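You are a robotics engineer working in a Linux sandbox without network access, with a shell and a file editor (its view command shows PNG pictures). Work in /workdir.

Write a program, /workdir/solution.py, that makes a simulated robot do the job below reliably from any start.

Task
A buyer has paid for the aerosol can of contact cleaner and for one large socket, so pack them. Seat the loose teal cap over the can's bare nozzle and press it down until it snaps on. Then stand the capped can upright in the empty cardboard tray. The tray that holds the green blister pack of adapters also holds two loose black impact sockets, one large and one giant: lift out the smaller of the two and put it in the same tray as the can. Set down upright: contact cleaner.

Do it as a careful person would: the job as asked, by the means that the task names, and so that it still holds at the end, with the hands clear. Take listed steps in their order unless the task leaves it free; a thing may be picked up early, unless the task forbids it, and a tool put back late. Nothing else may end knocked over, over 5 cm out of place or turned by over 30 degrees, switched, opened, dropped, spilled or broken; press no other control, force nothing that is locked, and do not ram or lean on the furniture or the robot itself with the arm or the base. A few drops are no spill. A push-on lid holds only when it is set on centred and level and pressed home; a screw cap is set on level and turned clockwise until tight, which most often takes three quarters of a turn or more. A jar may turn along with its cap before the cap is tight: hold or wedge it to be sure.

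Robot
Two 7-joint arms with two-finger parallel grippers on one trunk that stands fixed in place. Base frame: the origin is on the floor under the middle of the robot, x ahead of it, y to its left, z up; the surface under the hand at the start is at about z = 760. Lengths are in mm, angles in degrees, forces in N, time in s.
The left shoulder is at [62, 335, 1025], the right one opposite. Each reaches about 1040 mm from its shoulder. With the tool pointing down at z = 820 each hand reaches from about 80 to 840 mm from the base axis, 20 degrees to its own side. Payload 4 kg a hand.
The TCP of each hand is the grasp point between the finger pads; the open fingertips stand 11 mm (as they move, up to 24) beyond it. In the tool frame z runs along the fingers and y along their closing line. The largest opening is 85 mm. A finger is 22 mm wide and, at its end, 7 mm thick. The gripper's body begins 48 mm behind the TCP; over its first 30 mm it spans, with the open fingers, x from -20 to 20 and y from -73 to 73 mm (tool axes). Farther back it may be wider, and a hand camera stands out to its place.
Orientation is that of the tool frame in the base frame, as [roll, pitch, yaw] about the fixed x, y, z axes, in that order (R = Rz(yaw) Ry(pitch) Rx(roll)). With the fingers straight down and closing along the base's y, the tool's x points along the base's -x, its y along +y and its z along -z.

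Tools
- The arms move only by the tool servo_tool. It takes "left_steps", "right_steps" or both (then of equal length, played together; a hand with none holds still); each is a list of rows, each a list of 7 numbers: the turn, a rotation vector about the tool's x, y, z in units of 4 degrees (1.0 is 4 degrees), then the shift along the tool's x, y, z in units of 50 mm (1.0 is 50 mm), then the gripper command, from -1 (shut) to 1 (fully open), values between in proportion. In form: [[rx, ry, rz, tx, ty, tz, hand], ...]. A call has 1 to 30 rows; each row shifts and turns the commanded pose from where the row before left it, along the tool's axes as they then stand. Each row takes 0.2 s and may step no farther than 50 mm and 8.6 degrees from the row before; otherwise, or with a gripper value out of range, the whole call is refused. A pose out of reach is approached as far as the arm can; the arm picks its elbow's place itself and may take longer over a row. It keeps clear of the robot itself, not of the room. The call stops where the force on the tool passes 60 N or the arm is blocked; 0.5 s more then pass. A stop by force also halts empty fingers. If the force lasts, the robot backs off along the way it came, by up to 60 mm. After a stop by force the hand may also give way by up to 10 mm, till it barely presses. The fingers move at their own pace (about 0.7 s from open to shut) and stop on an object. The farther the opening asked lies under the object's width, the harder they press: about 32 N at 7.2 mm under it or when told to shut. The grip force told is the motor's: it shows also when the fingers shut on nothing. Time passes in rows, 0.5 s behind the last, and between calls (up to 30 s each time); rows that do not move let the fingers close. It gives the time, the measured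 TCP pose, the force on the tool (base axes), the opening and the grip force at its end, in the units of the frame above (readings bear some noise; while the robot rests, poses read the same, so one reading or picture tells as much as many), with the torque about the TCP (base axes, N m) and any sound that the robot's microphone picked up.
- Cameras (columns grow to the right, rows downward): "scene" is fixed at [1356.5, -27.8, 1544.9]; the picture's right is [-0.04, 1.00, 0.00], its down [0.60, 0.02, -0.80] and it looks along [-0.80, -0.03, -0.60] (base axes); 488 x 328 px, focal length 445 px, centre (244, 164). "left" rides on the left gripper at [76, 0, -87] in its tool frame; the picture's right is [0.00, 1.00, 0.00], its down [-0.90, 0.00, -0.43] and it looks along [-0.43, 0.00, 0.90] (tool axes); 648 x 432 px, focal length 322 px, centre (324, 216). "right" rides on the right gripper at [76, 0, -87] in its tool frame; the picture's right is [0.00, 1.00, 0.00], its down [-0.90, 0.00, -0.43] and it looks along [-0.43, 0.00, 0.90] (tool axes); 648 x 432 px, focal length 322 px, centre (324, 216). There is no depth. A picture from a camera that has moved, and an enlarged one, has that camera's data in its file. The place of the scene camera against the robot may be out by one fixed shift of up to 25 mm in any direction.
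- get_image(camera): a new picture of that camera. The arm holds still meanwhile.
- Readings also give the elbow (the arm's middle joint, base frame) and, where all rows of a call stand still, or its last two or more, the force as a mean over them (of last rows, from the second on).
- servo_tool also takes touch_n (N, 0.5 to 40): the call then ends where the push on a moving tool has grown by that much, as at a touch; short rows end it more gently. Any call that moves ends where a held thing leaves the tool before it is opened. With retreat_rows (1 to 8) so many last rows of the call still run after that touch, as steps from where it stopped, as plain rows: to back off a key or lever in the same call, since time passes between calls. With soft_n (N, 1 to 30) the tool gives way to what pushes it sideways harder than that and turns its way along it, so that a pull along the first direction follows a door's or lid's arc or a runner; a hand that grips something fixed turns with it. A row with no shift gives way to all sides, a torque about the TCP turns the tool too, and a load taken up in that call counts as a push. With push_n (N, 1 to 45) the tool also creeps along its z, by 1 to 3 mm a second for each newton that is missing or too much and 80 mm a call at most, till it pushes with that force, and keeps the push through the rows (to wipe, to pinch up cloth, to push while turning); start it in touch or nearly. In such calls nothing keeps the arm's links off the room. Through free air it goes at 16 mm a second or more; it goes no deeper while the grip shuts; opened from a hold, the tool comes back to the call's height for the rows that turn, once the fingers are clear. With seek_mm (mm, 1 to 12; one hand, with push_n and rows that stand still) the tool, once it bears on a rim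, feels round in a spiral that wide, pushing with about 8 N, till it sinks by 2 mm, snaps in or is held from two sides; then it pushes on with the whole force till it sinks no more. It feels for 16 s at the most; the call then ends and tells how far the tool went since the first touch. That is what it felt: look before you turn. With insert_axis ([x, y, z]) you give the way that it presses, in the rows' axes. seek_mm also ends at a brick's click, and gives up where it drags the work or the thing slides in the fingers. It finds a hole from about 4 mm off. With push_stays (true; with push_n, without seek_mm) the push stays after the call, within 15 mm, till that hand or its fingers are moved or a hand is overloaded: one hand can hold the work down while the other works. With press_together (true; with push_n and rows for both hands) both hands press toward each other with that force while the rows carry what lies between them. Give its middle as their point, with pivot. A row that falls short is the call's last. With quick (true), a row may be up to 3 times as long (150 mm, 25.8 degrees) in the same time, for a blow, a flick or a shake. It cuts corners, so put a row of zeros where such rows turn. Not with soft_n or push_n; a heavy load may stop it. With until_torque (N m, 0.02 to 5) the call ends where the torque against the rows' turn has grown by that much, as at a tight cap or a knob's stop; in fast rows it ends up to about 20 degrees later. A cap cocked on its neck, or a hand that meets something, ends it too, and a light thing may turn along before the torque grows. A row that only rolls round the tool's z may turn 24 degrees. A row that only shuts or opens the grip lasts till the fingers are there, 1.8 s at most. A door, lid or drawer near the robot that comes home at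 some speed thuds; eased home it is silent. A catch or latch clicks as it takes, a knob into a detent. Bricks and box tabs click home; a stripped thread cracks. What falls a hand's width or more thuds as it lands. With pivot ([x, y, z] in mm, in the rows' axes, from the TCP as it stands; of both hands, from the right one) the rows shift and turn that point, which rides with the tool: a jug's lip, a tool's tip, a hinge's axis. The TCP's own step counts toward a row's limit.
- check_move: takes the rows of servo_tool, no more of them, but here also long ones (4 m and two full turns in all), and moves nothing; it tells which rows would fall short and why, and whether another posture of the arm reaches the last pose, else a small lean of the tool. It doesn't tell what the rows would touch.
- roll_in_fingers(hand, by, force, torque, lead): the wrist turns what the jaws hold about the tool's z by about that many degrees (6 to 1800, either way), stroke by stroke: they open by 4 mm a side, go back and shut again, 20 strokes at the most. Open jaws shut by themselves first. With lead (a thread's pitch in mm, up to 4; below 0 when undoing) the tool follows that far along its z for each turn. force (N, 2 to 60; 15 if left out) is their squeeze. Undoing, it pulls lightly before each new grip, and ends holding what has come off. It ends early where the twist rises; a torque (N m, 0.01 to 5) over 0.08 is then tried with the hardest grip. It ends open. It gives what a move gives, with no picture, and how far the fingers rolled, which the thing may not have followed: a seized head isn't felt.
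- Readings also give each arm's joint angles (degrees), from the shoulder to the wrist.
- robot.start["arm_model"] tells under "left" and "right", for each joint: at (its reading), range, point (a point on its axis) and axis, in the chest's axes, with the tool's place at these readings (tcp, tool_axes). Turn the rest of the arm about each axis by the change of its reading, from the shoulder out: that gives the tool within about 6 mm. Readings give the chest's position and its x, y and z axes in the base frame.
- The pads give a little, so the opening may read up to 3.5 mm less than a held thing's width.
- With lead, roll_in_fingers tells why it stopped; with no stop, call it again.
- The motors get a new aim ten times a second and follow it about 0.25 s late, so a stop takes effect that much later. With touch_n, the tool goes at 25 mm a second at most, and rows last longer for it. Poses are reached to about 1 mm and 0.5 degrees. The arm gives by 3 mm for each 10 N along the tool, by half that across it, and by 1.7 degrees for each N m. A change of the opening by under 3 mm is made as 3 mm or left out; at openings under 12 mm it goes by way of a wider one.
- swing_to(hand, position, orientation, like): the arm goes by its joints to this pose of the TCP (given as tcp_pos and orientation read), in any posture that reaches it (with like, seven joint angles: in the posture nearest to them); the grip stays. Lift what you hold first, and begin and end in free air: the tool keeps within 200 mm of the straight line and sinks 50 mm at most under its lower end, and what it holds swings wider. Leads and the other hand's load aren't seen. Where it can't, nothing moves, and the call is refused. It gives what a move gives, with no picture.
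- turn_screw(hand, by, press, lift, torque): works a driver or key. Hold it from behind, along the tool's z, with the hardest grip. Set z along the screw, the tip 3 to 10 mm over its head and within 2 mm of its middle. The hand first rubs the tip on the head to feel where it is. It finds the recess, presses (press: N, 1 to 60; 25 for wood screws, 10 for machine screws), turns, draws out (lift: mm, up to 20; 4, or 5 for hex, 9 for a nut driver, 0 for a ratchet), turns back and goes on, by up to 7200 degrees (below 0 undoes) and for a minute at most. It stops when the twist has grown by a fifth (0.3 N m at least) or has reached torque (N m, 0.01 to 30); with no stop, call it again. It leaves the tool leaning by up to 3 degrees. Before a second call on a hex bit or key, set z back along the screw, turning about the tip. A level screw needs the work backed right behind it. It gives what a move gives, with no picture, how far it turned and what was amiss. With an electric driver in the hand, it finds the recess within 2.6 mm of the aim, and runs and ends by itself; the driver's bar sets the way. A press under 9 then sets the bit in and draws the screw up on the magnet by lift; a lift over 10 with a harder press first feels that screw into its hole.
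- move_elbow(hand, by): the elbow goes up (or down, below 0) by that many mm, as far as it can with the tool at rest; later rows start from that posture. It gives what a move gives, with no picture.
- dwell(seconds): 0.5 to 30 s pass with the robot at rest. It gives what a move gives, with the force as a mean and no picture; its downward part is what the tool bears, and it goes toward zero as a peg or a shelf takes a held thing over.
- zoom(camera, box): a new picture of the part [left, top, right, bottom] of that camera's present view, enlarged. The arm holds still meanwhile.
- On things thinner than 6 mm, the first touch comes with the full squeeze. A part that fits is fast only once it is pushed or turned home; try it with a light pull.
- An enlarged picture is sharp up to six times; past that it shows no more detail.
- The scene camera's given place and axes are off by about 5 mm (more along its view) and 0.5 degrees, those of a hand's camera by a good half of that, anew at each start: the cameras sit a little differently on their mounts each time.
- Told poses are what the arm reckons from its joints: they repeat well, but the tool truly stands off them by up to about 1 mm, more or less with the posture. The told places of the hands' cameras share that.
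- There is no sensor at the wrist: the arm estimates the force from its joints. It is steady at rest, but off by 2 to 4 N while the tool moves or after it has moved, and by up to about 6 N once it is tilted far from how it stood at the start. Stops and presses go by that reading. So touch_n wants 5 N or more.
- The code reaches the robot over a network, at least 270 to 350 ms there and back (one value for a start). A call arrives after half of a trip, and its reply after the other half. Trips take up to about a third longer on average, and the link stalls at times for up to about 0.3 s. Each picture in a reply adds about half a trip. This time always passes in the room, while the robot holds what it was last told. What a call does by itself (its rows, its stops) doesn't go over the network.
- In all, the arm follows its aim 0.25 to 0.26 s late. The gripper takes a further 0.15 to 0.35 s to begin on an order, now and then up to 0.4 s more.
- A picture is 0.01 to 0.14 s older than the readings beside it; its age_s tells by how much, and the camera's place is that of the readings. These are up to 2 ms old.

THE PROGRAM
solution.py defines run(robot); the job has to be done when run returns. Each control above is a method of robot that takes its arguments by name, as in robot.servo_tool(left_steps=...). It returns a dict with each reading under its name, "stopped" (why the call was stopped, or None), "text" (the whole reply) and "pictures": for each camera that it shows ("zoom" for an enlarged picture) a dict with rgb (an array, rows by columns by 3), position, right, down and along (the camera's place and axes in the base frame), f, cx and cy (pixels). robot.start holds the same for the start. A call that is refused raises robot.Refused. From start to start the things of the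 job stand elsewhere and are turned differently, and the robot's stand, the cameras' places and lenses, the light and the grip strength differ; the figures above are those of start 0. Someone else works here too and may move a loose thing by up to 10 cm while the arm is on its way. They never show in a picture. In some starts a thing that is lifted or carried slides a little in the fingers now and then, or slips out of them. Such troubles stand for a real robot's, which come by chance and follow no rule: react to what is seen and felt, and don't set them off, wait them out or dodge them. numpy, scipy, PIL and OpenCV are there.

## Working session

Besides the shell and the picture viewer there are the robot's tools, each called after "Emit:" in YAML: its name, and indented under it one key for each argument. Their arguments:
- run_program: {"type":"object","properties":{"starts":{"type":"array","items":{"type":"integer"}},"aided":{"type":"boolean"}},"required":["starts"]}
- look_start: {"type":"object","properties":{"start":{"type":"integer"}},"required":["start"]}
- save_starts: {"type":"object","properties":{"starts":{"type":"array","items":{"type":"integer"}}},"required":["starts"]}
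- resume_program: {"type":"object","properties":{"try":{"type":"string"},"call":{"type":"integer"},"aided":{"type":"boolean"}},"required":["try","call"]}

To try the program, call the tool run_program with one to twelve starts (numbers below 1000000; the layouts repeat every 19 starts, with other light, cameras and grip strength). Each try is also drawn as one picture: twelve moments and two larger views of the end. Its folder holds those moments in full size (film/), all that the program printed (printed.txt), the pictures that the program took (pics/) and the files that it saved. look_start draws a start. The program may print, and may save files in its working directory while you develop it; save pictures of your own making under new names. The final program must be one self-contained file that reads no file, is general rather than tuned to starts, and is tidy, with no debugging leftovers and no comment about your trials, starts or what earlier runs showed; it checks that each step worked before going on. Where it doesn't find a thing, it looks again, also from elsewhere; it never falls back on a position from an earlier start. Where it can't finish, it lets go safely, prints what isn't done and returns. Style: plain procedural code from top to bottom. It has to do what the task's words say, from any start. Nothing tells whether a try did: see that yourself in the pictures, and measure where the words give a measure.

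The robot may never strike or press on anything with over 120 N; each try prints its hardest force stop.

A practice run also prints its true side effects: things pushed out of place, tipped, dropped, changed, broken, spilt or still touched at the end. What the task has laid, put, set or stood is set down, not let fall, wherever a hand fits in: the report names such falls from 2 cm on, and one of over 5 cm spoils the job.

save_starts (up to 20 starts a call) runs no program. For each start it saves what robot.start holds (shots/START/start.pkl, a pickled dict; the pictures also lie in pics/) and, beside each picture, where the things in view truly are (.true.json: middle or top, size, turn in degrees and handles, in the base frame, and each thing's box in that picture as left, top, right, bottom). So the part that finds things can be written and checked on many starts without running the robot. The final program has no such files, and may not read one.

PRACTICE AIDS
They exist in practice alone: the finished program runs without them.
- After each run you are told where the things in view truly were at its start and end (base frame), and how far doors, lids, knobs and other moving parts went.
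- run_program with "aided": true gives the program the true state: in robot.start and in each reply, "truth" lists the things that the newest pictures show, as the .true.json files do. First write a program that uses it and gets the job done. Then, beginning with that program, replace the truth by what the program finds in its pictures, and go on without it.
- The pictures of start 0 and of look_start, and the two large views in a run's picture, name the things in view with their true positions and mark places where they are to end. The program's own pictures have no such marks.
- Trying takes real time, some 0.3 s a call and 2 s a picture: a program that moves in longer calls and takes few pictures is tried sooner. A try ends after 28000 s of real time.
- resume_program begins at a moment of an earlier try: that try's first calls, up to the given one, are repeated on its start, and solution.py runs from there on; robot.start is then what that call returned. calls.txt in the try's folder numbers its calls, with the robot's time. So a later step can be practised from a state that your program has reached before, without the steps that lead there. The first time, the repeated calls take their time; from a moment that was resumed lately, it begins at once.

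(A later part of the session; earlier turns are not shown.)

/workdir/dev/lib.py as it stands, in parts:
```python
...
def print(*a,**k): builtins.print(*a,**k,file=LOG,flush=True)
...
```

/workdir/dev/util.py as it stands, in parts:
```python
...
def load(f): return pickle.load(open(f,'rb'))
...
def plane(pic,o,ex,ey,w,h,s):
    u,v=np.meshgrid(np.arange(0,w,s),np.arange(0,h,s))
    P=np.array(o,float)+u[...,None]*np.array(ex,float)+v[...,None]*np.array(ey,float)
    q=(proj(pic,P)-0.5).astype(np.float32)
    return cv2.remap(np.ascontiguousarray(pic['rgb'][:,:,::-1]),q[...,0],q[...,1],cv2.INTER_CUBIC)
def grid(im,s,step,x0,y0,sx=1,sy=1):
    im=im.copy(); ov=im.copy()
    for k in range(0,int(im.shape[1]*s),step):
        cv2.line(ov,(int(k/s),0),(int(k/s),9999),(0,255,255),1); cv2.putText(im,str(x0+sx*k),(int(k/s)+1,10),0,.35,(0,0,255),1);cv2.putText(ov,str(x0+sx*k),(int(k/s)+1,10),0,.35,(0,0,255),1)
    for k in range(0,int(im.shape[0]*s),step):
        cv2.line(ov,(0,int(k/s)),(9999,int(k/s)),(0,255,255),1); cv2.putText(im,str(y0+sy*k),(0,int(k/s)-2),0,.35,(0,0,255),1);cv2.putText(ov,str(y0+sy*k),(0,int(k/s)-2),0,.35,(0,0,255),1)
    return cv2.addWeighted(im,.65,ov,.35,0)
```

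View /workdir/dev/t.png

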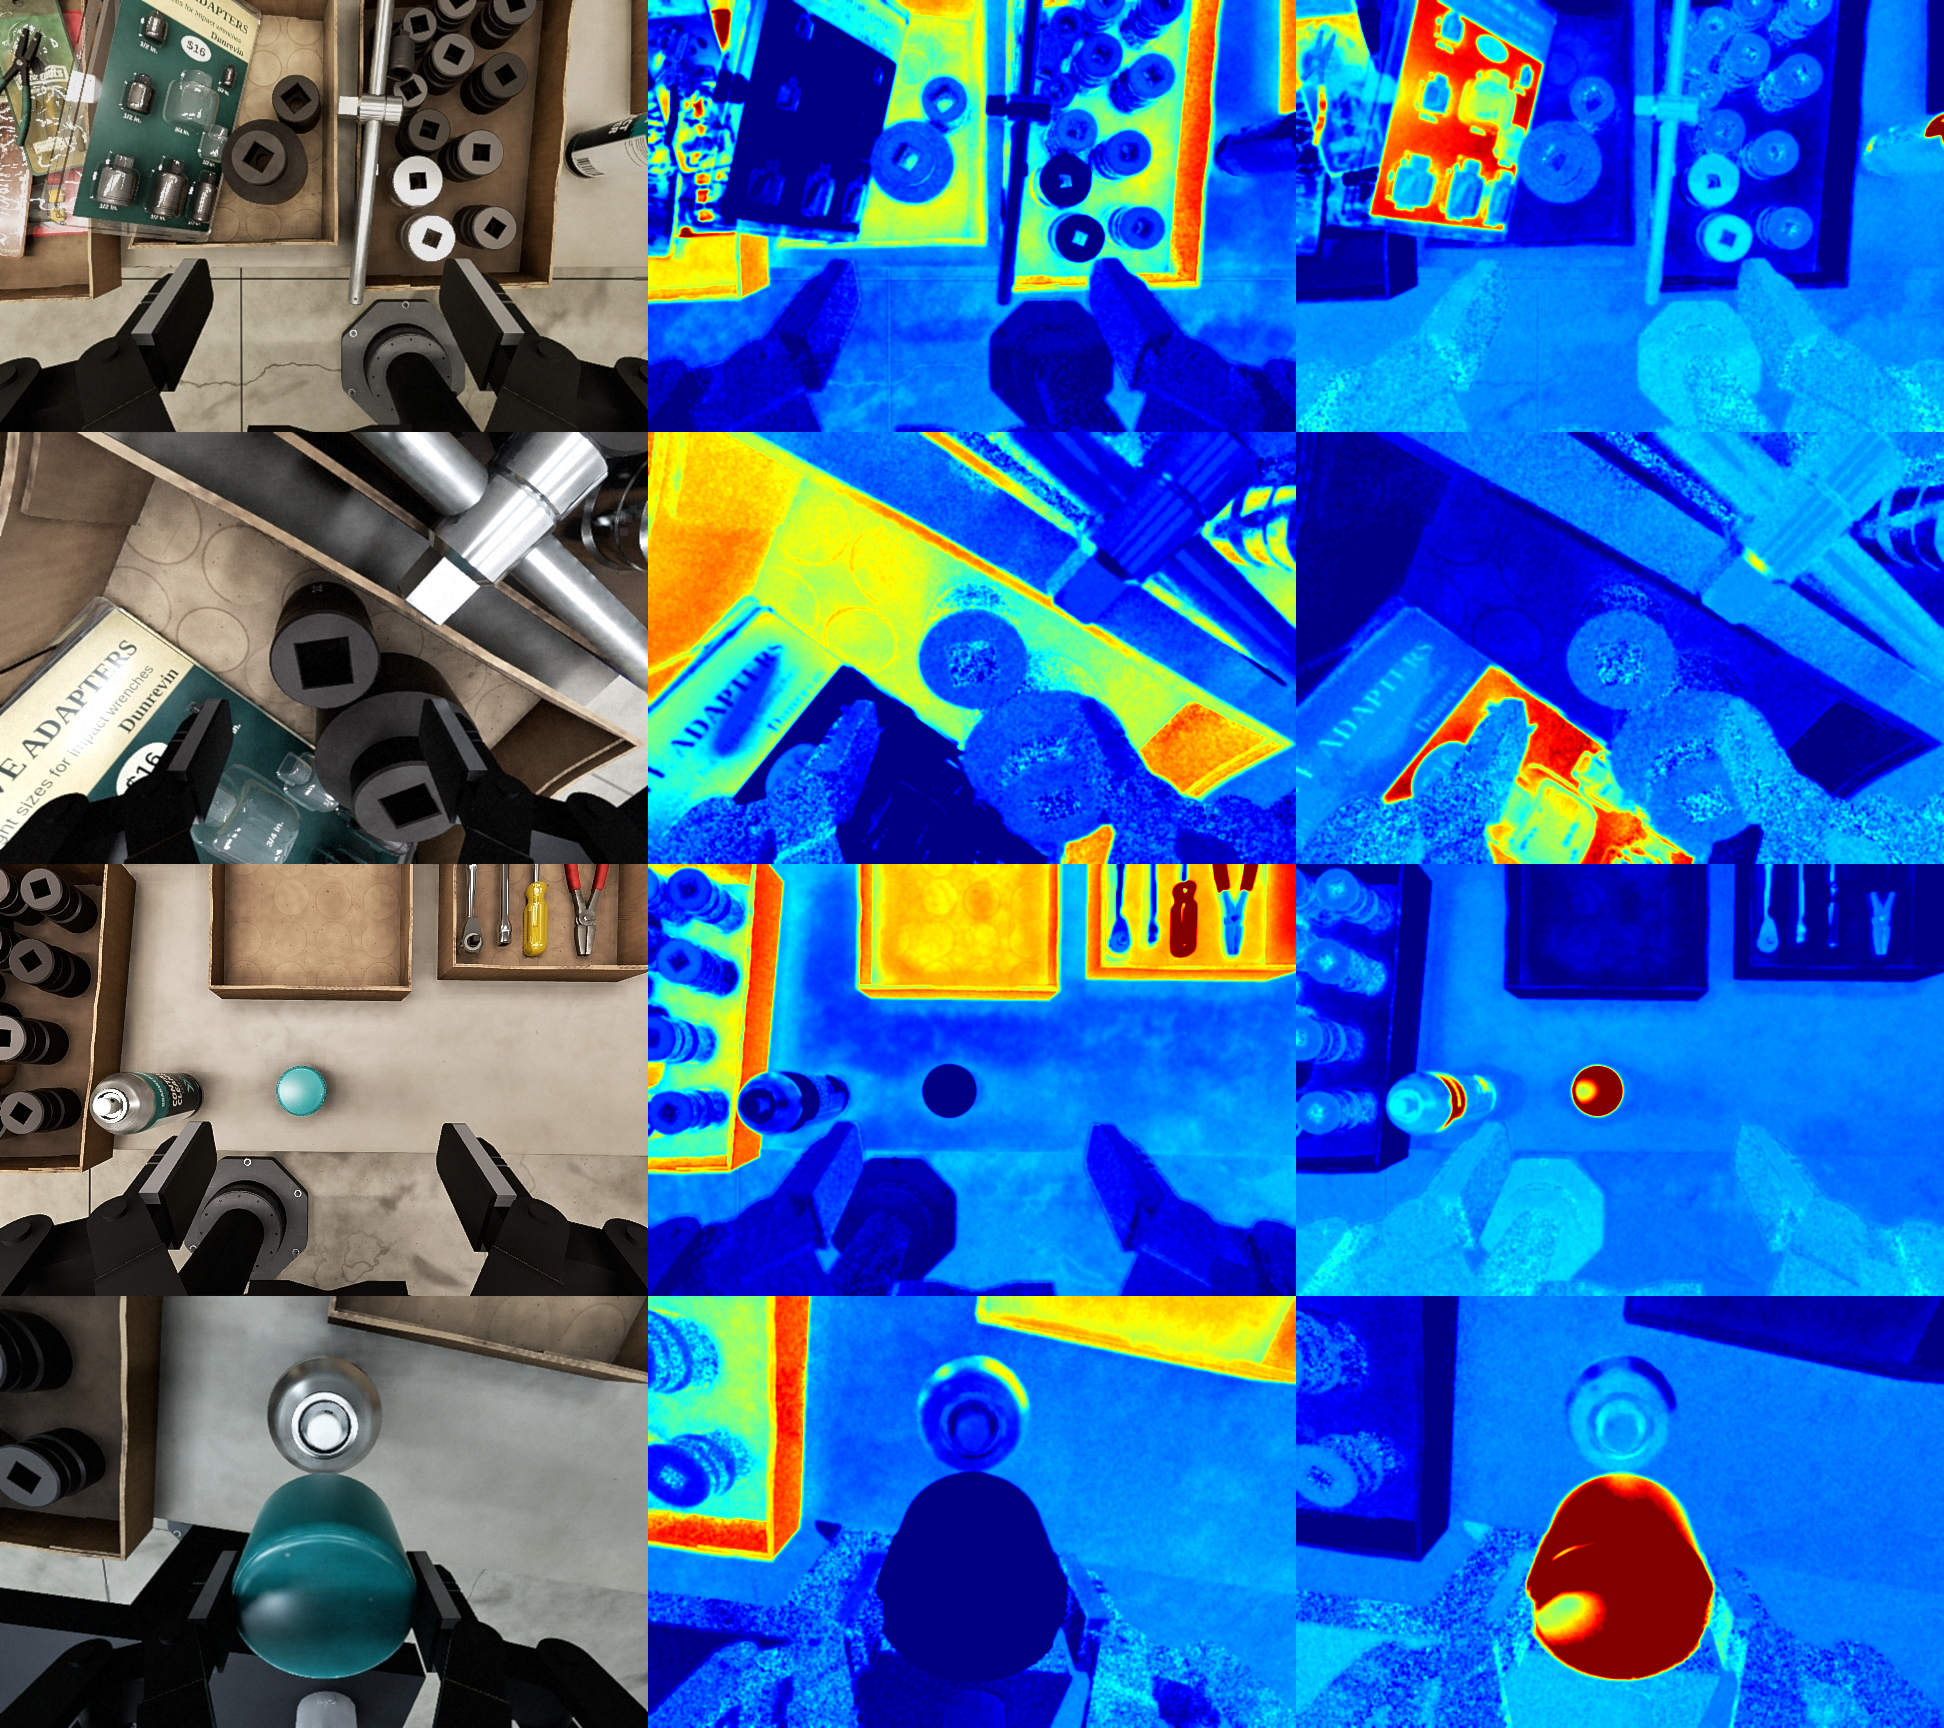

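```bash
cd /workdir && cat > dev/prof.py <<'E'
import sys; sys.path.insert(0,'dev')
from util import *
ims=[]
for f in sorted(glob.glob('runs/00[568]_*/s0[67]_can_off.pkl')):
    d=load(f); c=d['T']['can']['c']
    im=plane(d['pic'],[c[0]+45,c[1]+45,910],[0,-1,0],[-1,0,0],90,90,0.3)
    cv2.circle(im,(150,150),2,(0,0,255),-1)
    ims.append(im); print(f,np.round(d['pic']['position']-c))
while len(ims)%6: ims.append(ims[0]*0)
cv2.imwrite('dev/t.png',np.vstack([np.hstack(ims[i:i+6]) for i in range(0,len(ims),6)]))
E
python dev/prof.py
```

```text
runs/005_start0/s07_can_off.pkl [ 31.  10. 231.]
runs/005_start1/s07_can_off.pkl [ 31.   9. 232.]
runs/006_start10/s07_can_off.pkl [ 31.   5. 232.]
runs/006_start11/s07_can_off.pkl [ 29.  12. 231.]
runs/006_start2/s07_can_off.pkl [ 28.  15. 231.]
runs/006_start3/s07_can_off.pkl [ 28.  15. 231.]
runs/006_start4/s07_can_off.pkl [ 29.   5. 231.]
runs/006_start5/s07_can_off.pkl [ -41. -196.  231.]
runs/006_start6/s07_can_off.pkl [ 31.  -4. 231.]
runs/006_start7/s07_can_off.pkl [ 32.  -4. 230.]
runs/008_start13/s06_can_off.pkl [ 16.   6. 231.]
```

View /workdir/dev/t.png

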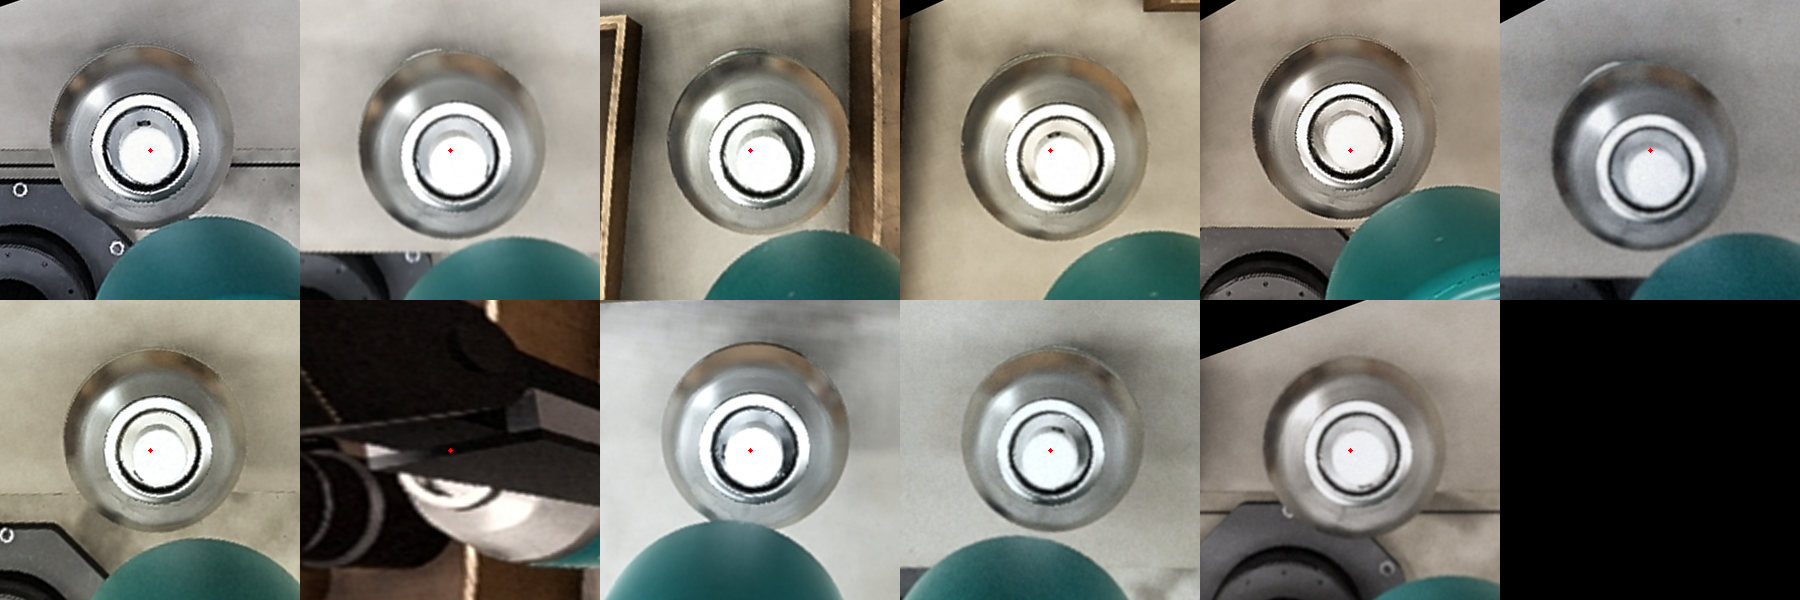

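```bash
mkdir -p /workdir/src && cd /workdir && cat > src/a_head.py <<'E'
"""Cap the contact cleaner, stand it in the empty tray and add the large socket.

Lengths are in mm, angles in degrees, places in the base frame. A hand's attitude is a yaw (the
side its camera is on) and a tilt (how far the fingers lean that way from straight down). The
pose of a thing is [x, y, z, yaw, pitch] of its middle; a pitch of 90 lays its top towards yaw.
"""
import cv2
import numpy as np
from scipy import ndimage, optimize
from scipy.spatial.transform import Rotation

TABLE = 760.0
TRAY_FLOOR = TABLE + 4
TRAY_RIM = TABLE + 54
TRAY_HALF = np.array([143.0, 94.0])
CAN_RADIUS = 33.0
CAN_HEIGHT = 162.0
CAPPED_HEIGHT = 176.0
VALVE_HEIGHT = 150.0
CAP_HEIGHT = 46.0
SOCKET_RADIUS = 29.5
SOCKET_HEIGHT = 56.0
SHOULDER = {"left": np.array([62.0, 335.0, 1025.0]), "right": np.array([62.0, -335.0, 1025.0])}
WRIST_BEHIND_TCP = 310.0
OPEN = 85.0
TRIES = 5

state = {}


class Stuck(Exception):
    """The job can't be finished."""


class Slipped(Exception):
    """A held thing left the fingers."""


E
cat > src/b_geom.py <<'E'
# ---------------------------------------------------------------- geometry

def wrap(angle):
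    return (angle + 180) % 360 - 180


def unit(yaw):
    return np.array([np.cos(np.radians(yaw)), np.sin(np.radians(yaw)), 0.0])


def bearing(origin, target):
    return np.degrees(np.arctan2(target[1] - origin[1], target[0] - origin[0]))


def apart(a, b):
    return np.hypot(a[0] - b[0], a[1] - b[1])


def at_height(place, z):
    return np.array([place[0], place[1], z])


def turn(yaw, pitch=0.0):
    return Rotation.from_euler("ZY", [yaw, pitch], degrees=True).as_matrix()


def tool_axes(yaw, tilt):
    return turn(yaw, -tilt) @ np.diag([1.0, -1.0, -1.0])


def placed(shape, pose):
    return shape @ turn(pose[3], pose[4]).T + pose[:3]


def circles(*rings, count=48):
    """Points on level circles, each given as (radius, z)."""
    a = np.linspace(0, 2 * np.pi, count, endpoint=False)
    return np.vstack([np.c_[r * np.cos(a), r * np.sin(a), np.full(count, z)] for r, z in rings])


def lattice(xs, ys, zs):
    return np.stack(np.meshgrid(xs, ys, zs, indexing="ij"), -1).reshape(-1, 3).astype(float)


def grid_around(centre, reach, step, z):
    offsets = np.arange(-reach, reach + step / 2, step)
    return lattice(centre[0] + offsets, centre[1] + offsets, [z])


CAP_SHAPE = circles((33, -23), (33, 18), (31.8, 21.5), (28, 23))
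SOCKET_SHAPE = circles((SOCKET_RADIUS, -28), (SOCKET_RADIUS, 27))
TRAY_SHAPE = lattice([-TRAY_HALF[0], TRAY_HALF[0]], [-TRAY_HALF[1], TRAY_HALF[1]], [-27, 27])


E
cat > src/c_see.py <<'E'
# ---------------------------------------------------------------- pictures

def project(pic, points):
    d = np.asarray(points, float) - pic["position"]
    depth = np.maximum(d @ pic["along"], 1.0)
    return np.stack([pic["cx"] - 0.5 + pic["f"] * (d @ pic["right"]) / depth,
                     pic["cy"] - 0.5 + pic["f"] * (d @ pic["down"]) / depth], -1)


def on_plane(pic, pixel, z):
    ray = (pic["along"] + (pixel[0] + 0.5 - pic["cx"]) / pic["f"] * pic["right"]
           + (pixel[1] + 0.5 - pic["cy"]) / pic["f"] * pic["down"])
    return pic["position"] + ray * (z - pic["position"][2]) / min(ray[2], -0.05)


def pixels_per_mm(pic, point):
    return pic["f"] / max((point[:3] - pic["position"]) @ pic["along"], 30.0)


def sample(image, pixels):
    return ndimage.map_coordinates(image, [pixels[..., 1], pixels[..., 0]], order=1, cval=np.nan)


def seen(pic, layer, points, unseen=0.0):
    """A layer's values at these points of the room."""
    return np.nan_to_num(sample(pic[layer], project(pic, points)), nan=unseen)


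def silhouette(pic, points):
    mask = np.zeros(pic["rgb"].shape[:2], np.uint8)
    hull = cv2.convexHull(np.clip(project(pic, points), -5000, 5000).round().astype(np.int32))
    return cv2.fillConvexPoly(mask, hull, 1) > 0


def colour_cast(light, warm, green):
    """The camera's tint, from the grey bench that fills much of the picture."""
    grey = (light > np.median(light)) & (np.abs(warm) < 2.6)
    level = np.percentile(warm[grey], 25)
    for _ in range(6):
        bench = grey & (np.abs(warm - level) < 0.35)
        level = np.median(warm[bench])
    return level, np.median(green[bench])


def add_layers(pic, hand, position, axes, gap):
    """Adds a layer for each material; what the hand's own fingers hide is NaN."""
    for key in ("position", "right", "down", "along"):
        pic[key] = np.asarray(pic[key], float)
    root = np.sqrt(cv2.GaussianBlur(pic["rgb"].astype(np.float32), (0, 0), 0.8))
    light, warm, green = root.mean(2), root[..., 0] - root[..., 2], root[..., 1] - root[..., 0]
    if hand not in state["cast"]:
        state["cast"][hand] = colour_cast(light, warm, green)
    warm, green = warm - state["cast"][hand][0], green - state["cast"][hand][1]
    light = light / np.percentile(light, 90)
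    pic["light"] = light
    pic["teal"] = np.clip((green - 1.0) / 1.5, 0, 1)
    pic["card"] = np.clip((warm - 0.4) / 0.8, 0, 1) * np.clip(5 - warm, 0, 1) * np.clip(green + 3.2, 0, 1)
    pic["black"] = np.clip((0.95 - light - 0.15 * np.maximum(warm, 0)) / 0.35, 0, 1) * (1 - pic["teal"])
    pic["bench"] = ((light > 0.72) & (np.abs(warm) < 0.8) & (green < 0.8)).astype(np.float32)
    for side in (-1, 1):
        finger = [(x, side * y, z) for x in (-13, 13)
                  for y, z in ((gap / 2, 20), (gap / 2 + 12, 20), (80, -35), (gap / 2 - 6, -40))]
        hidden = silhouette(pic, np.array(finger) @ axes.T + position)
        for layer in ("light", "teal", "card", "black", "bench"):
            pic[layer][hidden] = np.nan
    return pic


def fit_outline(pic, layer, shape, pose, free, reaches):
    """Moves a convex shape until its outline lies where the layer falls off.

    free lists the entries of the pose that may change, reaches how far each round searches.
    Returns the pose and the share of the whole outline that the picture confirms.
    """
    pose = np.array(pose, float)
    for reach in reaches:
        scale = pixels_per_mm(pic, pose)
        pixels = project(pic, placed(shape, pose))
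        hull = cv2.convexHull(pixels.astype(np.float32), returnPoints=False)[:, 0]
        hull = np.append(hull, hull[0])
        run = np.append(0, np.cumsum(np.linalg.norm(np.diff(pixels[hull], axis=0), axis=1)))
        stations = np.linspace(0, run[-1], 120, endpoint=False)
        body = np.stack([np.interp(stations, run, shape[hull, k]) for k in range(3)], -1)
        pixels = project(pic, placed(body, pose))
        along = np.roll(pixels, -1, 0) - np.roll(pixels, 1, 0)
        outward = np.c_[along[:, 1], -along[:, 0]] / np.linalg.norm(along, axis=1)[:, None]
        span = reach * scale + 2
        offsets = np.arange(-span - 1.5, span + 1.5, 0.5)
        profile = sample(pic[layer], pixels[:, None] + offsets[:, None] * outward[:, None])
        fall = np.nan_to_num(profile[:, :-6] - profile[:, 6:])
        offsets = offsets[3:-3]
        best = np.argmax(fall * (1 - 0.3 * np.abs(offsets) / span), axis=1)
        found = fall.max(1) > 0.12
        if found.sum() < 15:
            return pose, 0.0
        edges = (pixels + offsets[best, None] * outward)[found]

        def misfit(values):
            pose[free] = values
            return ((project(pic, placed(body[found], pose)) - edges) * outward[found]).sum(1)

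        solved = optimize.least_squares(misfit, pose[free], loss="cauchy", f_scale=span / 4)
        errors = misfit(solved.x)
    return pose, np.sum(np.abs(errors) < span / 2) / len(stations)


def filled(pic, layer, shape, pose):
    """How much of the shape's silhouette shows that layer."""
    values = pic[layer][silhouette(pic, placed(shape, pose))]
    return np.nan_to_num(values).sum() / max(np.isfinite(values).sum(), 1)


def blobs(pic, layer, least):
    """The middles and areas of the layer's patches, the largest first."""
    mask = (np.nan_to_num(pic[layer]) > 0.4).astype(np.uint8)
    _, _, stats, middles = cv2.connectedComponentsWithStats(mask)
    areas = stats[1:, cv2.CC_STAT_AREA]
    return [(middles[1 + k], areas[k]) for k in np.argsort(-areas) if areas[k] >= least]


# ---------------------------------------------------------------- finding the things

def find_cap(pic, floor):
    """The level cap whose rim is at that height, or None."""
    z = floor + CAP_HEIGHT / 2
    best, best_support = None, 0.55
    for middle, area in blobs(pic, "teal", 200)[:6]:
        guess = np.r_[on_plane(pic, middle, z), 0, 0]
        if not 0.6 < area / max(silhouette(pic, placed(CAP_SHAPE, guess)).sum(), 1) < 2.2:
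            continue
        pose, support = fit_outline(pic, "teal", CAP_SHAPE, guess, [0, 1], (30, 15, 6, 3))
        if support > best_support and filled(pic, "teal", CAP_SHAPE, pose) > 0.75:
            best, best_support = pose, support
    return best


def find_can(pics):
    """Where the bare can stands, from the teal band under its steel shoulder, or None."""
    best, best_score = None, 0.0
    for pic in pics:
        for middle, _ in blobs(pic, "teal", 15)[:12]:
            spots = grid_around(on_plane(pic, middle, TABLE + 118), 48, 3, TABLE)
            toward = np.arctan2(pic["position"][1] - spots[:, 1], pic["position"][0] - spots[:, 0])

            def arc(layer, radius, height, angles):
                a = toward[:, None] + np.radians(angles)
                ring = np.stack([radius * np.cos(a), radius * np.sin(a), np.full(a.shape, height)], -1)
                return seen(pic, layer, spots[:, None] + ring).mean(1)

            front = np.linspace(-60, 60, 9)
            score = (arc("teal", 33, 122, front) - arc("teal", 31, 135, front) - arc("teal", 33, 80, front)
                     - arc("teal", 44, 120, [-90, 90]) - arc("teal", 12, VALVE_HEIGHT, [0, 90, 180, 270])
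                     + 0.5 * arc("light", 4, CAN_HEIGHT, [0, 90, 180, 270]) - 0.5 * arc("light", 33, 6, front))
            if score.max() > best_score:
                best, best_score = spots[score.argmax()], score.max()
    return best, best_score


def find_valve(pic, near):
    """The can's axis, from the bright ring round its nozzle seen from above, or None."""
    for reach, step in ((45, 1.0), (1, 0.25)):
        spots = grid_around(near, reach, step, TABLE + VALVE_HEIGHT)
        groove, ring, dome = (seen(pic, "light", spots[:, None] + circles((r, 0), count=24))
                              for r in (12.4, 14.8, 18.5))
        score = np.median(np.minimum(ring - groove, ring - dome), axis=1) + (ring - groove).mean(1) / 4
        near = spots[score.argmax()]
    return near, score.max()


def find_tray(pic, near, reach):
    """The cardboard tray with the barest floor within reach of a place, or None."""
    floor = lattice(np.linspace(-130, 130, 11), np.linspace(-82, 82, 9), [0])
    border = np.vstack([lattice([-175, 175], np.linspace(-80, 80, 5), [0]),
                        lattice(np.linspace(-130, 130, 7), [-122, 122], [0])])
    spots = grid_around(near, reach, 12, (TABLE + TRAY_RIM) / 2)
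    best, best_score = None, 0.0
    for yaw in range(-90, 90, 12):
        score = (seen(pic, "card", spots[:, None] + floor @ turn(yaw).T, 0.3).mean(1)
                 - 0.3 * seen(pic, "card", spots[:, None] + border @ turn(yaw).T, 0.5).mean(1))
        if score.max() > best_score:
            best, best_score = np.r_[spots[score.argmax()], yaw, 0], score.max()
    pose, support = fit_outline(pic, "card", TRAY_SHAPE, best, [0, 1, 3], (25, 15, 8, 6))
    return pose, support, best_score, filled(pic, "card", TRAY_SHAPE, pose)


def find_socket(pic, near, reach, floor):
    """The large socket standing on that floor within reach of a place, or None."""
    spots = grid_around(near, reach, 3, floor + SOCKET_HEIGHT)
    spots = spots[np.linalg.norm(spots[:, :2] - near[:2], axis=1) <= reach]
    top = seen(pic, "black", spots[:, None] + circles((20, 0), (25, 0), count=16))
    around = seen(pic, "black", spots[:, None] + circles((37, 0), count=24), 0.5)
    score = np.sort(top, axis=1)[:, :16].mean(1) - np.sort(around, axis=1)[:, :16].mean(1)
    guess = np.r_[at_height(spots[score.argmax()], floor + SOCKET_HEIGHT / 2), 0, 0]
    pose, support = fit_outline(pic, "black", SOCKET_SHAPE, guess, [0, 1], (6, 3, 2))
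    return pose, support, score.max()


E
cat > dev/off.py <<'E'
import sys,time; sys.path.insert(0,'dev')
from util import load,glob,np,cv2,Rot
import types
S=types.ModuleType('S'); exec(''.join(open('src/'+f).read() for f in ['a_head.py','b_geom.py','c_see.py']),S.__dict__)
def get(f):
    d=load(f); h=d['cam']; r=d['r']
    pic=S.add_layers(dict(d['pic']),h,np.array(r[h+'_tcp_pos']),Rot.from_euler('xyz',r[h+'_orientation'],degrees=True).as_matrix(),r[h+'_finger_gap'])
    pic['T']=d['T']; pic['r']=r; pic['f_']=f
    return pic
def tag(d,t,k=0):
    fs=sorted(glob.glob(d+'/s*_'+t+'.pkl')); return get(fs[k]) if fs else None
def prime(d):
    S.state['cast']={}
    tag(d,'surveyR') or tag(d,'survey'); tag(d,'watch') or tag(d,'sock_put')
def R(a,n=1): return None if a is None else np.round(np.asarray(a,float),n).tolist()
def draw(pic,items,layer=None):
    im=np.ascontiguousarray(pic['rgb'][...,::-1]) if layer is None else cv2.cvtColor((np.nan_to_num(pic[layer],nan=.5)*255).clip(0,255).astype(np.uint8),cv2.COLOR_GRAY2BGR)
    im=im.copy()
    for sh,pose in items:
        if pose is None: continue
        h=cv2.convexHull((S.project(pic,S.placed(sh,pose))*16).round().astype(np.int32)); cv2.polylines(im,[h],True,(0,0,255),1,cv2.LINE_AA,4)
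    return im
def mont(ims,n,out='dev/t.png',s=1):
    ims=list(ims)
    while len(ims)%n: ims.append(ims[0]*0)
    cv2.imwrite(out,cv2.resize(np.vstack([np.hstack(ims[i:i+n]) for i in range(0,len(ims),n)]),None,fx=s,fy=s,interpolation=cv2.INTER_AREA))
E
cat > dev/t1.py <<'E'
from off import *
for d in sorted(glob.glob('runs/00[56]_*')):
    prime(d); print(d); o=[]
    for t in ['surveyR','cap_hi','cap_lo']:
        p=tag(d,t); c=S.find_cap(p,760); o.append(None if c is None else R(c[:2]-p['T']['lid']['c'][:2]))
    p=tag(d,'surveyR'); t0=time.time(); c,s=S.find_can([p]); print('  cap',*o,'can',None if c is None else R(c[:2]-p['T']['can']['c'][:2]),R(s,2),end=' ')
    p=tag(d,'can_off'); c,s=S.find_valve(p,p['T']['can']['c']); print('valve',R(c[:2]-p['T']['can']['c'][:2]),R(s,2),'neg',R(S.find_valve(tag(d,'sock2_hi') or p,p['T']['heavy']['c']+[0,-80,0])[1],2))
    p=tag(d,'surveyT'); t0=time.time(); c,*s=S.find_tray(p,[750,-300],300); print('  tray',R(c[:2]-p['T']['tray']['c'][:2]),R(c[3]),R(s,2),R(time.time()-t0),end=' ')
    for t,fl in [('surveyL',764),('sock_hi',764),('sock2_hi',760)]:
        p=tag(d,t)
        if p is None: continue
        c,*s=S.find_socket(p,p['T']['sock']['c']+[0,50,0],200 if fl==764 else 80,fl); print('sock',R(c[:2]-p['T']['sock']['c'][:2]),R(s,2),end=' ')
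    print()
d='runs/008_start13'; prime(d)
for k in range(6):
    p=tag(d,'watch',k); c,*s=S.find_tray(p,[750,-300],300); print('tray',R(c[:2]),p['T']['tray']['c'],R(c[3]),R(s,2),'can',*map(R,S.find_can([p])),R(S.find_cap(p,760)),R(S.find_cap(p,890)))
p=tag('runs/008_start13','watch',0); prime('runs/006_start11'); q=tag('runs/006_start11','surveyL'); r=tag('runs/006_start11','cap_held')
mont([draw(x,[],l) for x in (p,q,r) for l in ('teal','card','black','bench')],4,s=.7)
E
python dev/t1.py
```

```text
runs/005_start0
  cap [1.3, 0.8] [1.4, 0.6] [1.1, 1.0] can [-0.3, -0.2] 0.6 valve [0.5, 1.5] 0.38 neg 0.03
  tray [22.2, 30.8] 0.3 [0.51, 0.85, 0.99] 0.4 sock [-5.5, -0.3] [0.49, 0.79] sock [101.3, -79.7] [0.22, 0.8] sock [1.6, 1.6] [1.0, 0.88] 
runs/005_start1
  cap [-4.0, -0.5] [-0.5, 3.9] [-0.6, 4.3] can [-1.0, 1.8] 0.56 valve [-1.8, -1.5] 0.31 neg 0.03
  tray [19.1, 30.3] -0.2 [0.51, 0.84, 0.99] 0.6 sock [-3.3, -11.9] [0.32, 0.73] sock [109.1, -92.4] [0.38, 0.79] sock [-2.4, -1.6] [1.0, 0.85] 
runs/006_start10
  cap [1.1, -2.0] [-4.3, -2.7] None can [0.5, -4.5] 0.98 valve [-1.8, -3.5] 0.29 neg 0.03
  tray [19.9, 27.3] -0.0 [0.51, 0.88, 0.99] 0.6 sock [109.8, -92.4] [0.28, 0.81] sock [103.5, -82.3] [0.29, 0.81] sock [2.4, -2.8] [1.0, 0.83] 
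runs/006_start11
  cap None [-4.7, -2.6] [-4.6, -2.6] can [-4.9, 0.2] 0.99 valve [-2.2, -2.8] 0.34 neg 0.03
  tray [-25.9, -33.3] -0.0 [0.5, 0.86, 0.99] 0.6 sock [5.2, -0.7] [0.7, 0.77] sock [114.2, -81.8] [0.28, 0.79] sock [-2.3, -3.8] [1.0, 0.92] 
runs/006_start2
  cap [4.6, -2.2] [3.6, -1.4] [2.1, -1.1] can [6.5, 0.3] 1.06 valve [4.0, 0.2] 0.37 neg 0.03
  tray [25.8, -34.4] -0.4 [0.51, 0.86, 0.99] 0.7 sock [-6.4, -4.6] [0.7, 0.81] sock [100.7, -81.6] [0.3, 0.86] sock [4.8, 0.0] [1.0, 0.83] 
runs/006_start3
  cap [-7.4, 3.7] [3.3, 6.0] [2.8, 5.4] can [44.8, -93.0] 0.04 valve [-5.8, -0.2] 0.36 neg 0.03
  tray [63.7, 21.3] -90.0 [0.54, 0.86, 0.91] 0.7 sock [0.9, -0.6] [0.53, 0.75] sock [7.2, -9.9] [0.38, 0.76] sock [-6.0, -1.0] [1.0, 0.76] 
runs/006_start4
  cap [-0.3, -2.5] [-2.4, 0.8] [-2.7, 0.5] can [67.2, -41.9] 0.08 valve [-0.2, -2.2] 0.34 neg 0.03
  tray [-21.8, 28.6] 0.4 [0.51, 0.85, 0.99] 0.5 sock [-5.0, 1.4] [0.6, 0.75] sock [108.6, -80.8] [0.29, 0.81] sock [1.5, -2.8] [0.98, 0.89] 
runs/006_start5
  cap [0.0, -1.1] [-0.0, 1.9] [0.7, 2.1] can [-0.3, -0.6] 0.66 valve [-7.0, -12.8] 0.05 neg 0.03
  tray [21.3, 28.5] 0.2 [0.51, 0.85, 0.99] 0.7 sock [-1.8, -2.5] [0.7, 0.75] sock [106.9, -81.7] [0.29, 0.81] sock [0.7, -1.3] [1.0, 0.94] 
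runs/006_start6
  cap [-1.3, -2.0] [0.0, -0.9] [0.2, -0.9] can [2.5, -1.3] 0.91 valve [0.8, -1.2] 0.27 neg 0.03
  tray [-70.7, -23.1] -87.3 [0.54, 0.9, 0.98] 0.5 sock [-3.8, -0.1] [0.63, 0.82] sock [2.8, -10.2] [0.41, 0.86] sock [-0.1, -0.9] [1.0, 0.95] 
runs/006_start7
  cap [0.2, -0.6] [0.3, -1.4] [-0.7, -2.3] can [0.9, -1.5] 0.59 valve [-0.8, 0.0] 0.26 neg 0.03
  tray [-20.1, 28.5] 0.0 [0.5, 0.85, 1.0] 0.6 sock [-2.6, 0.8] [0.55, 0.85] sock [110.7, -80.0] [0.23, 0.84] sock [0.7, 0.1] [1.0, 0.9] 
runs/006_start8
  cap [0.7, -1.7] [-0.3, 0.5] [0.4, 0.7] can [-11.6, -132.8] 0.14 valve [1.2, 0.5] 0.4 neg 0.03
  tray [-20.2, 29.8] 0.2 [0.51, 0.87, 0.99] 0.7 sock [109.8, -84.8] [0.22, 0.83] sock [117.0, -92.6] [0.39, 0.85] sock [2.4, 0.3] [1.0, 0.82] 
runs/006_start9
  cap [-2.9, -1.2] [-2.8, 2.1] [-3.0, 2.3] can [-2.7, -0.8] 0.61 valve [0.2, -2.2] 0.31 neg 0.03
  tray [-24.6, -32.8] -0.1 [0.52, 0.86, 0.99] 0.6 sock [0.7, 0.2] [0.56, 0.8] sock [116.6, -83.8] [0.31, 0.85] sock [-1.3, -1.7] [0.36, 0.75] 
tray [782.6, -227.1] [ 750. -260.  764.] -0.2 [0.59, 0.87, 0.99] can [414.6, -83.9, 760.0] 1.2 [468.2, -249.1, 783.0, 0.0, 0.0] None
tray [782.9, -227.5] [ 750. -260.  764.] 0.1 [0.56, 0.86, 0.99] can [417.0, -83.7, 760.0] 1.1 None None
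tray [688.7, -277.0] [ 750. -260.  764.] -89.4 [0.48, 0.86, 0.98] can None 0.0 None [419.8, -83.8, 913.0, 0.0, 0.0]
tray [782.8, -227.5] [ 750. -260.  764.] 0.1 [0.56, 0.86, 0.99] can None 0.0 None [415.0, -86.2, 913.0, 0.0, 0.0]
tray [1060.7, -329.4] [ 970. -329.  764.] -103.5 [0.32, 0.85, 0.88] can [772.1, -171.1, 760.0] 0.2 None None
tray [743.8, -527.2] [1180. -403.  764.] -0.4 [0.42, 0.75, 0.75] can [937.8, -218.1, 760.0] 0.2 None None
```

View /workdir/dev/t.png

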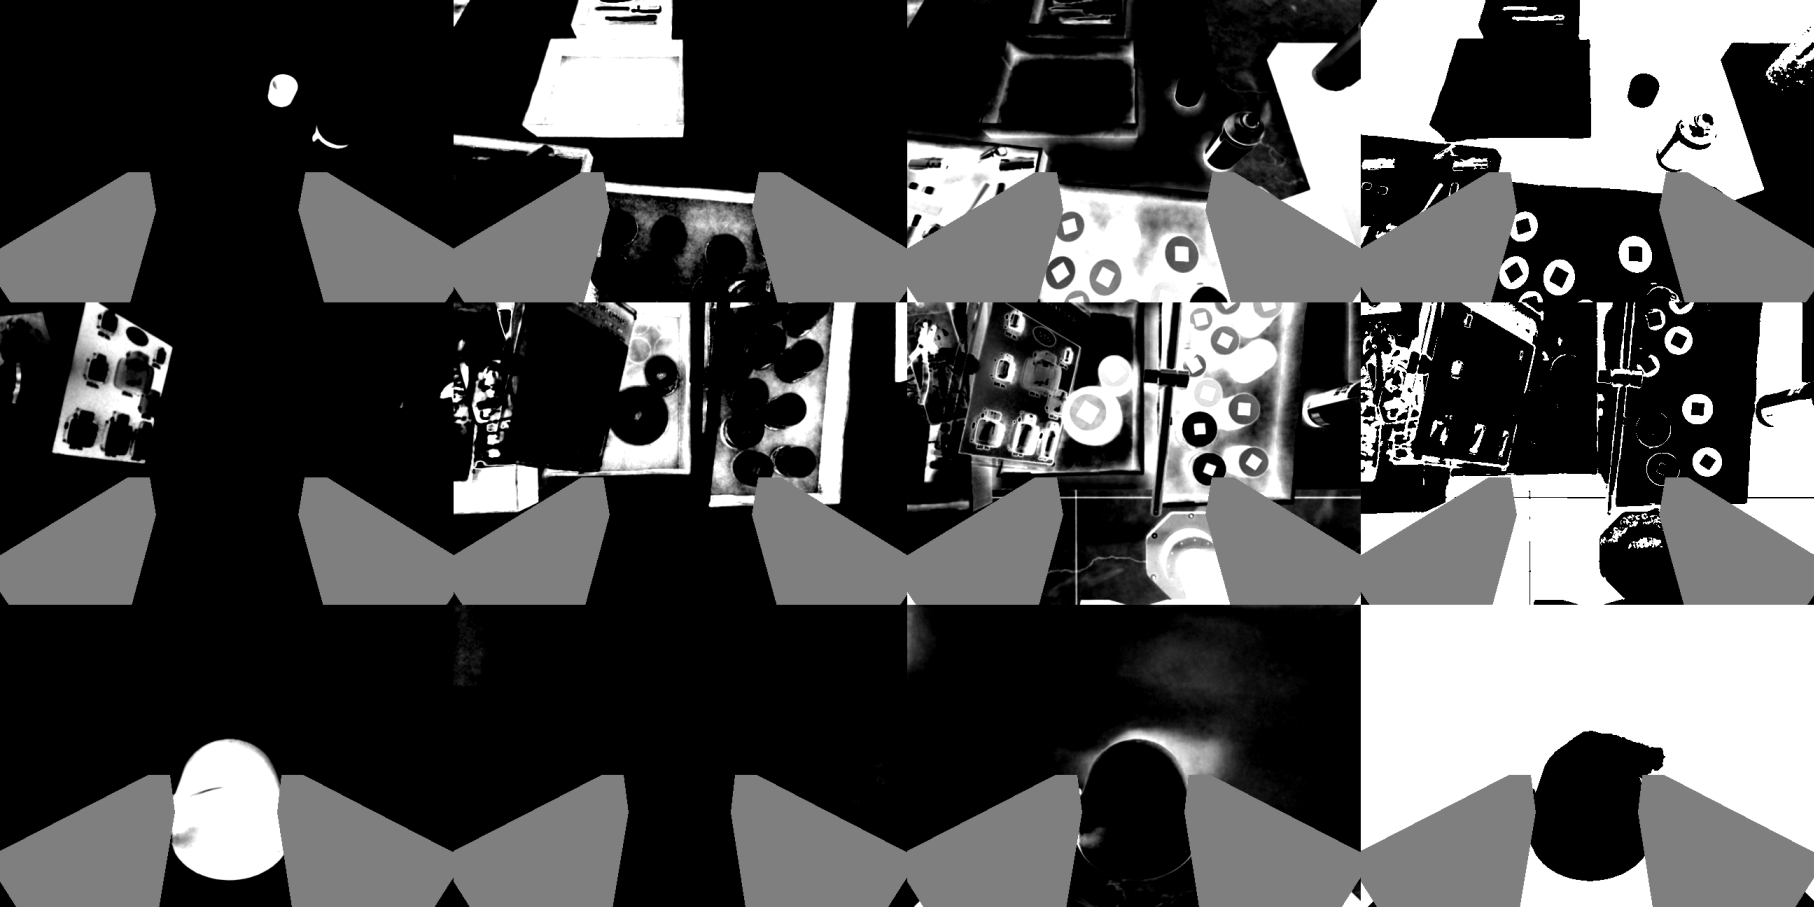

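```bash
cd /workdir && cat > dev/t2.py <<'E'
from off import *
from util import plane,grid
ims=[]
for d in ['runs/006_start8','runs/006_start2']:
    prime(d); p=tag(d,'surveyT'); c=p['T']['tray']['c']
    im=plane(p,[c[0]+200,c[1]+300,814],[0,-1,0],[-1,0,0],648*.926,400,0.926)[:432,:648]
    ims.append(grid(im,.926,20,300,200,-1,-1))
prime('runs/006_start11'); p=tag('runs/006_start11','surveyR'); ims.append(draw(p,[],'teal'))
prime('runs/006_start10'); p=tag('runs/006_start10','cap_lo'); ims+=[draw(p,[]),draw(p,[],'teal')]
prime('runs/006_start8'); p=tag('runs/006_start8','surveyL'); ims+=[draw(p,[]),draw(p,[],'black'),draw(p,[],'card')]
prime('runs/006_start9'); p=tag('runs/006_start9','sock2_hi'); ims+=[draw(p,[])]
mont(ims,3)
E
python dev/t2.py
```

```text
(no output)
```

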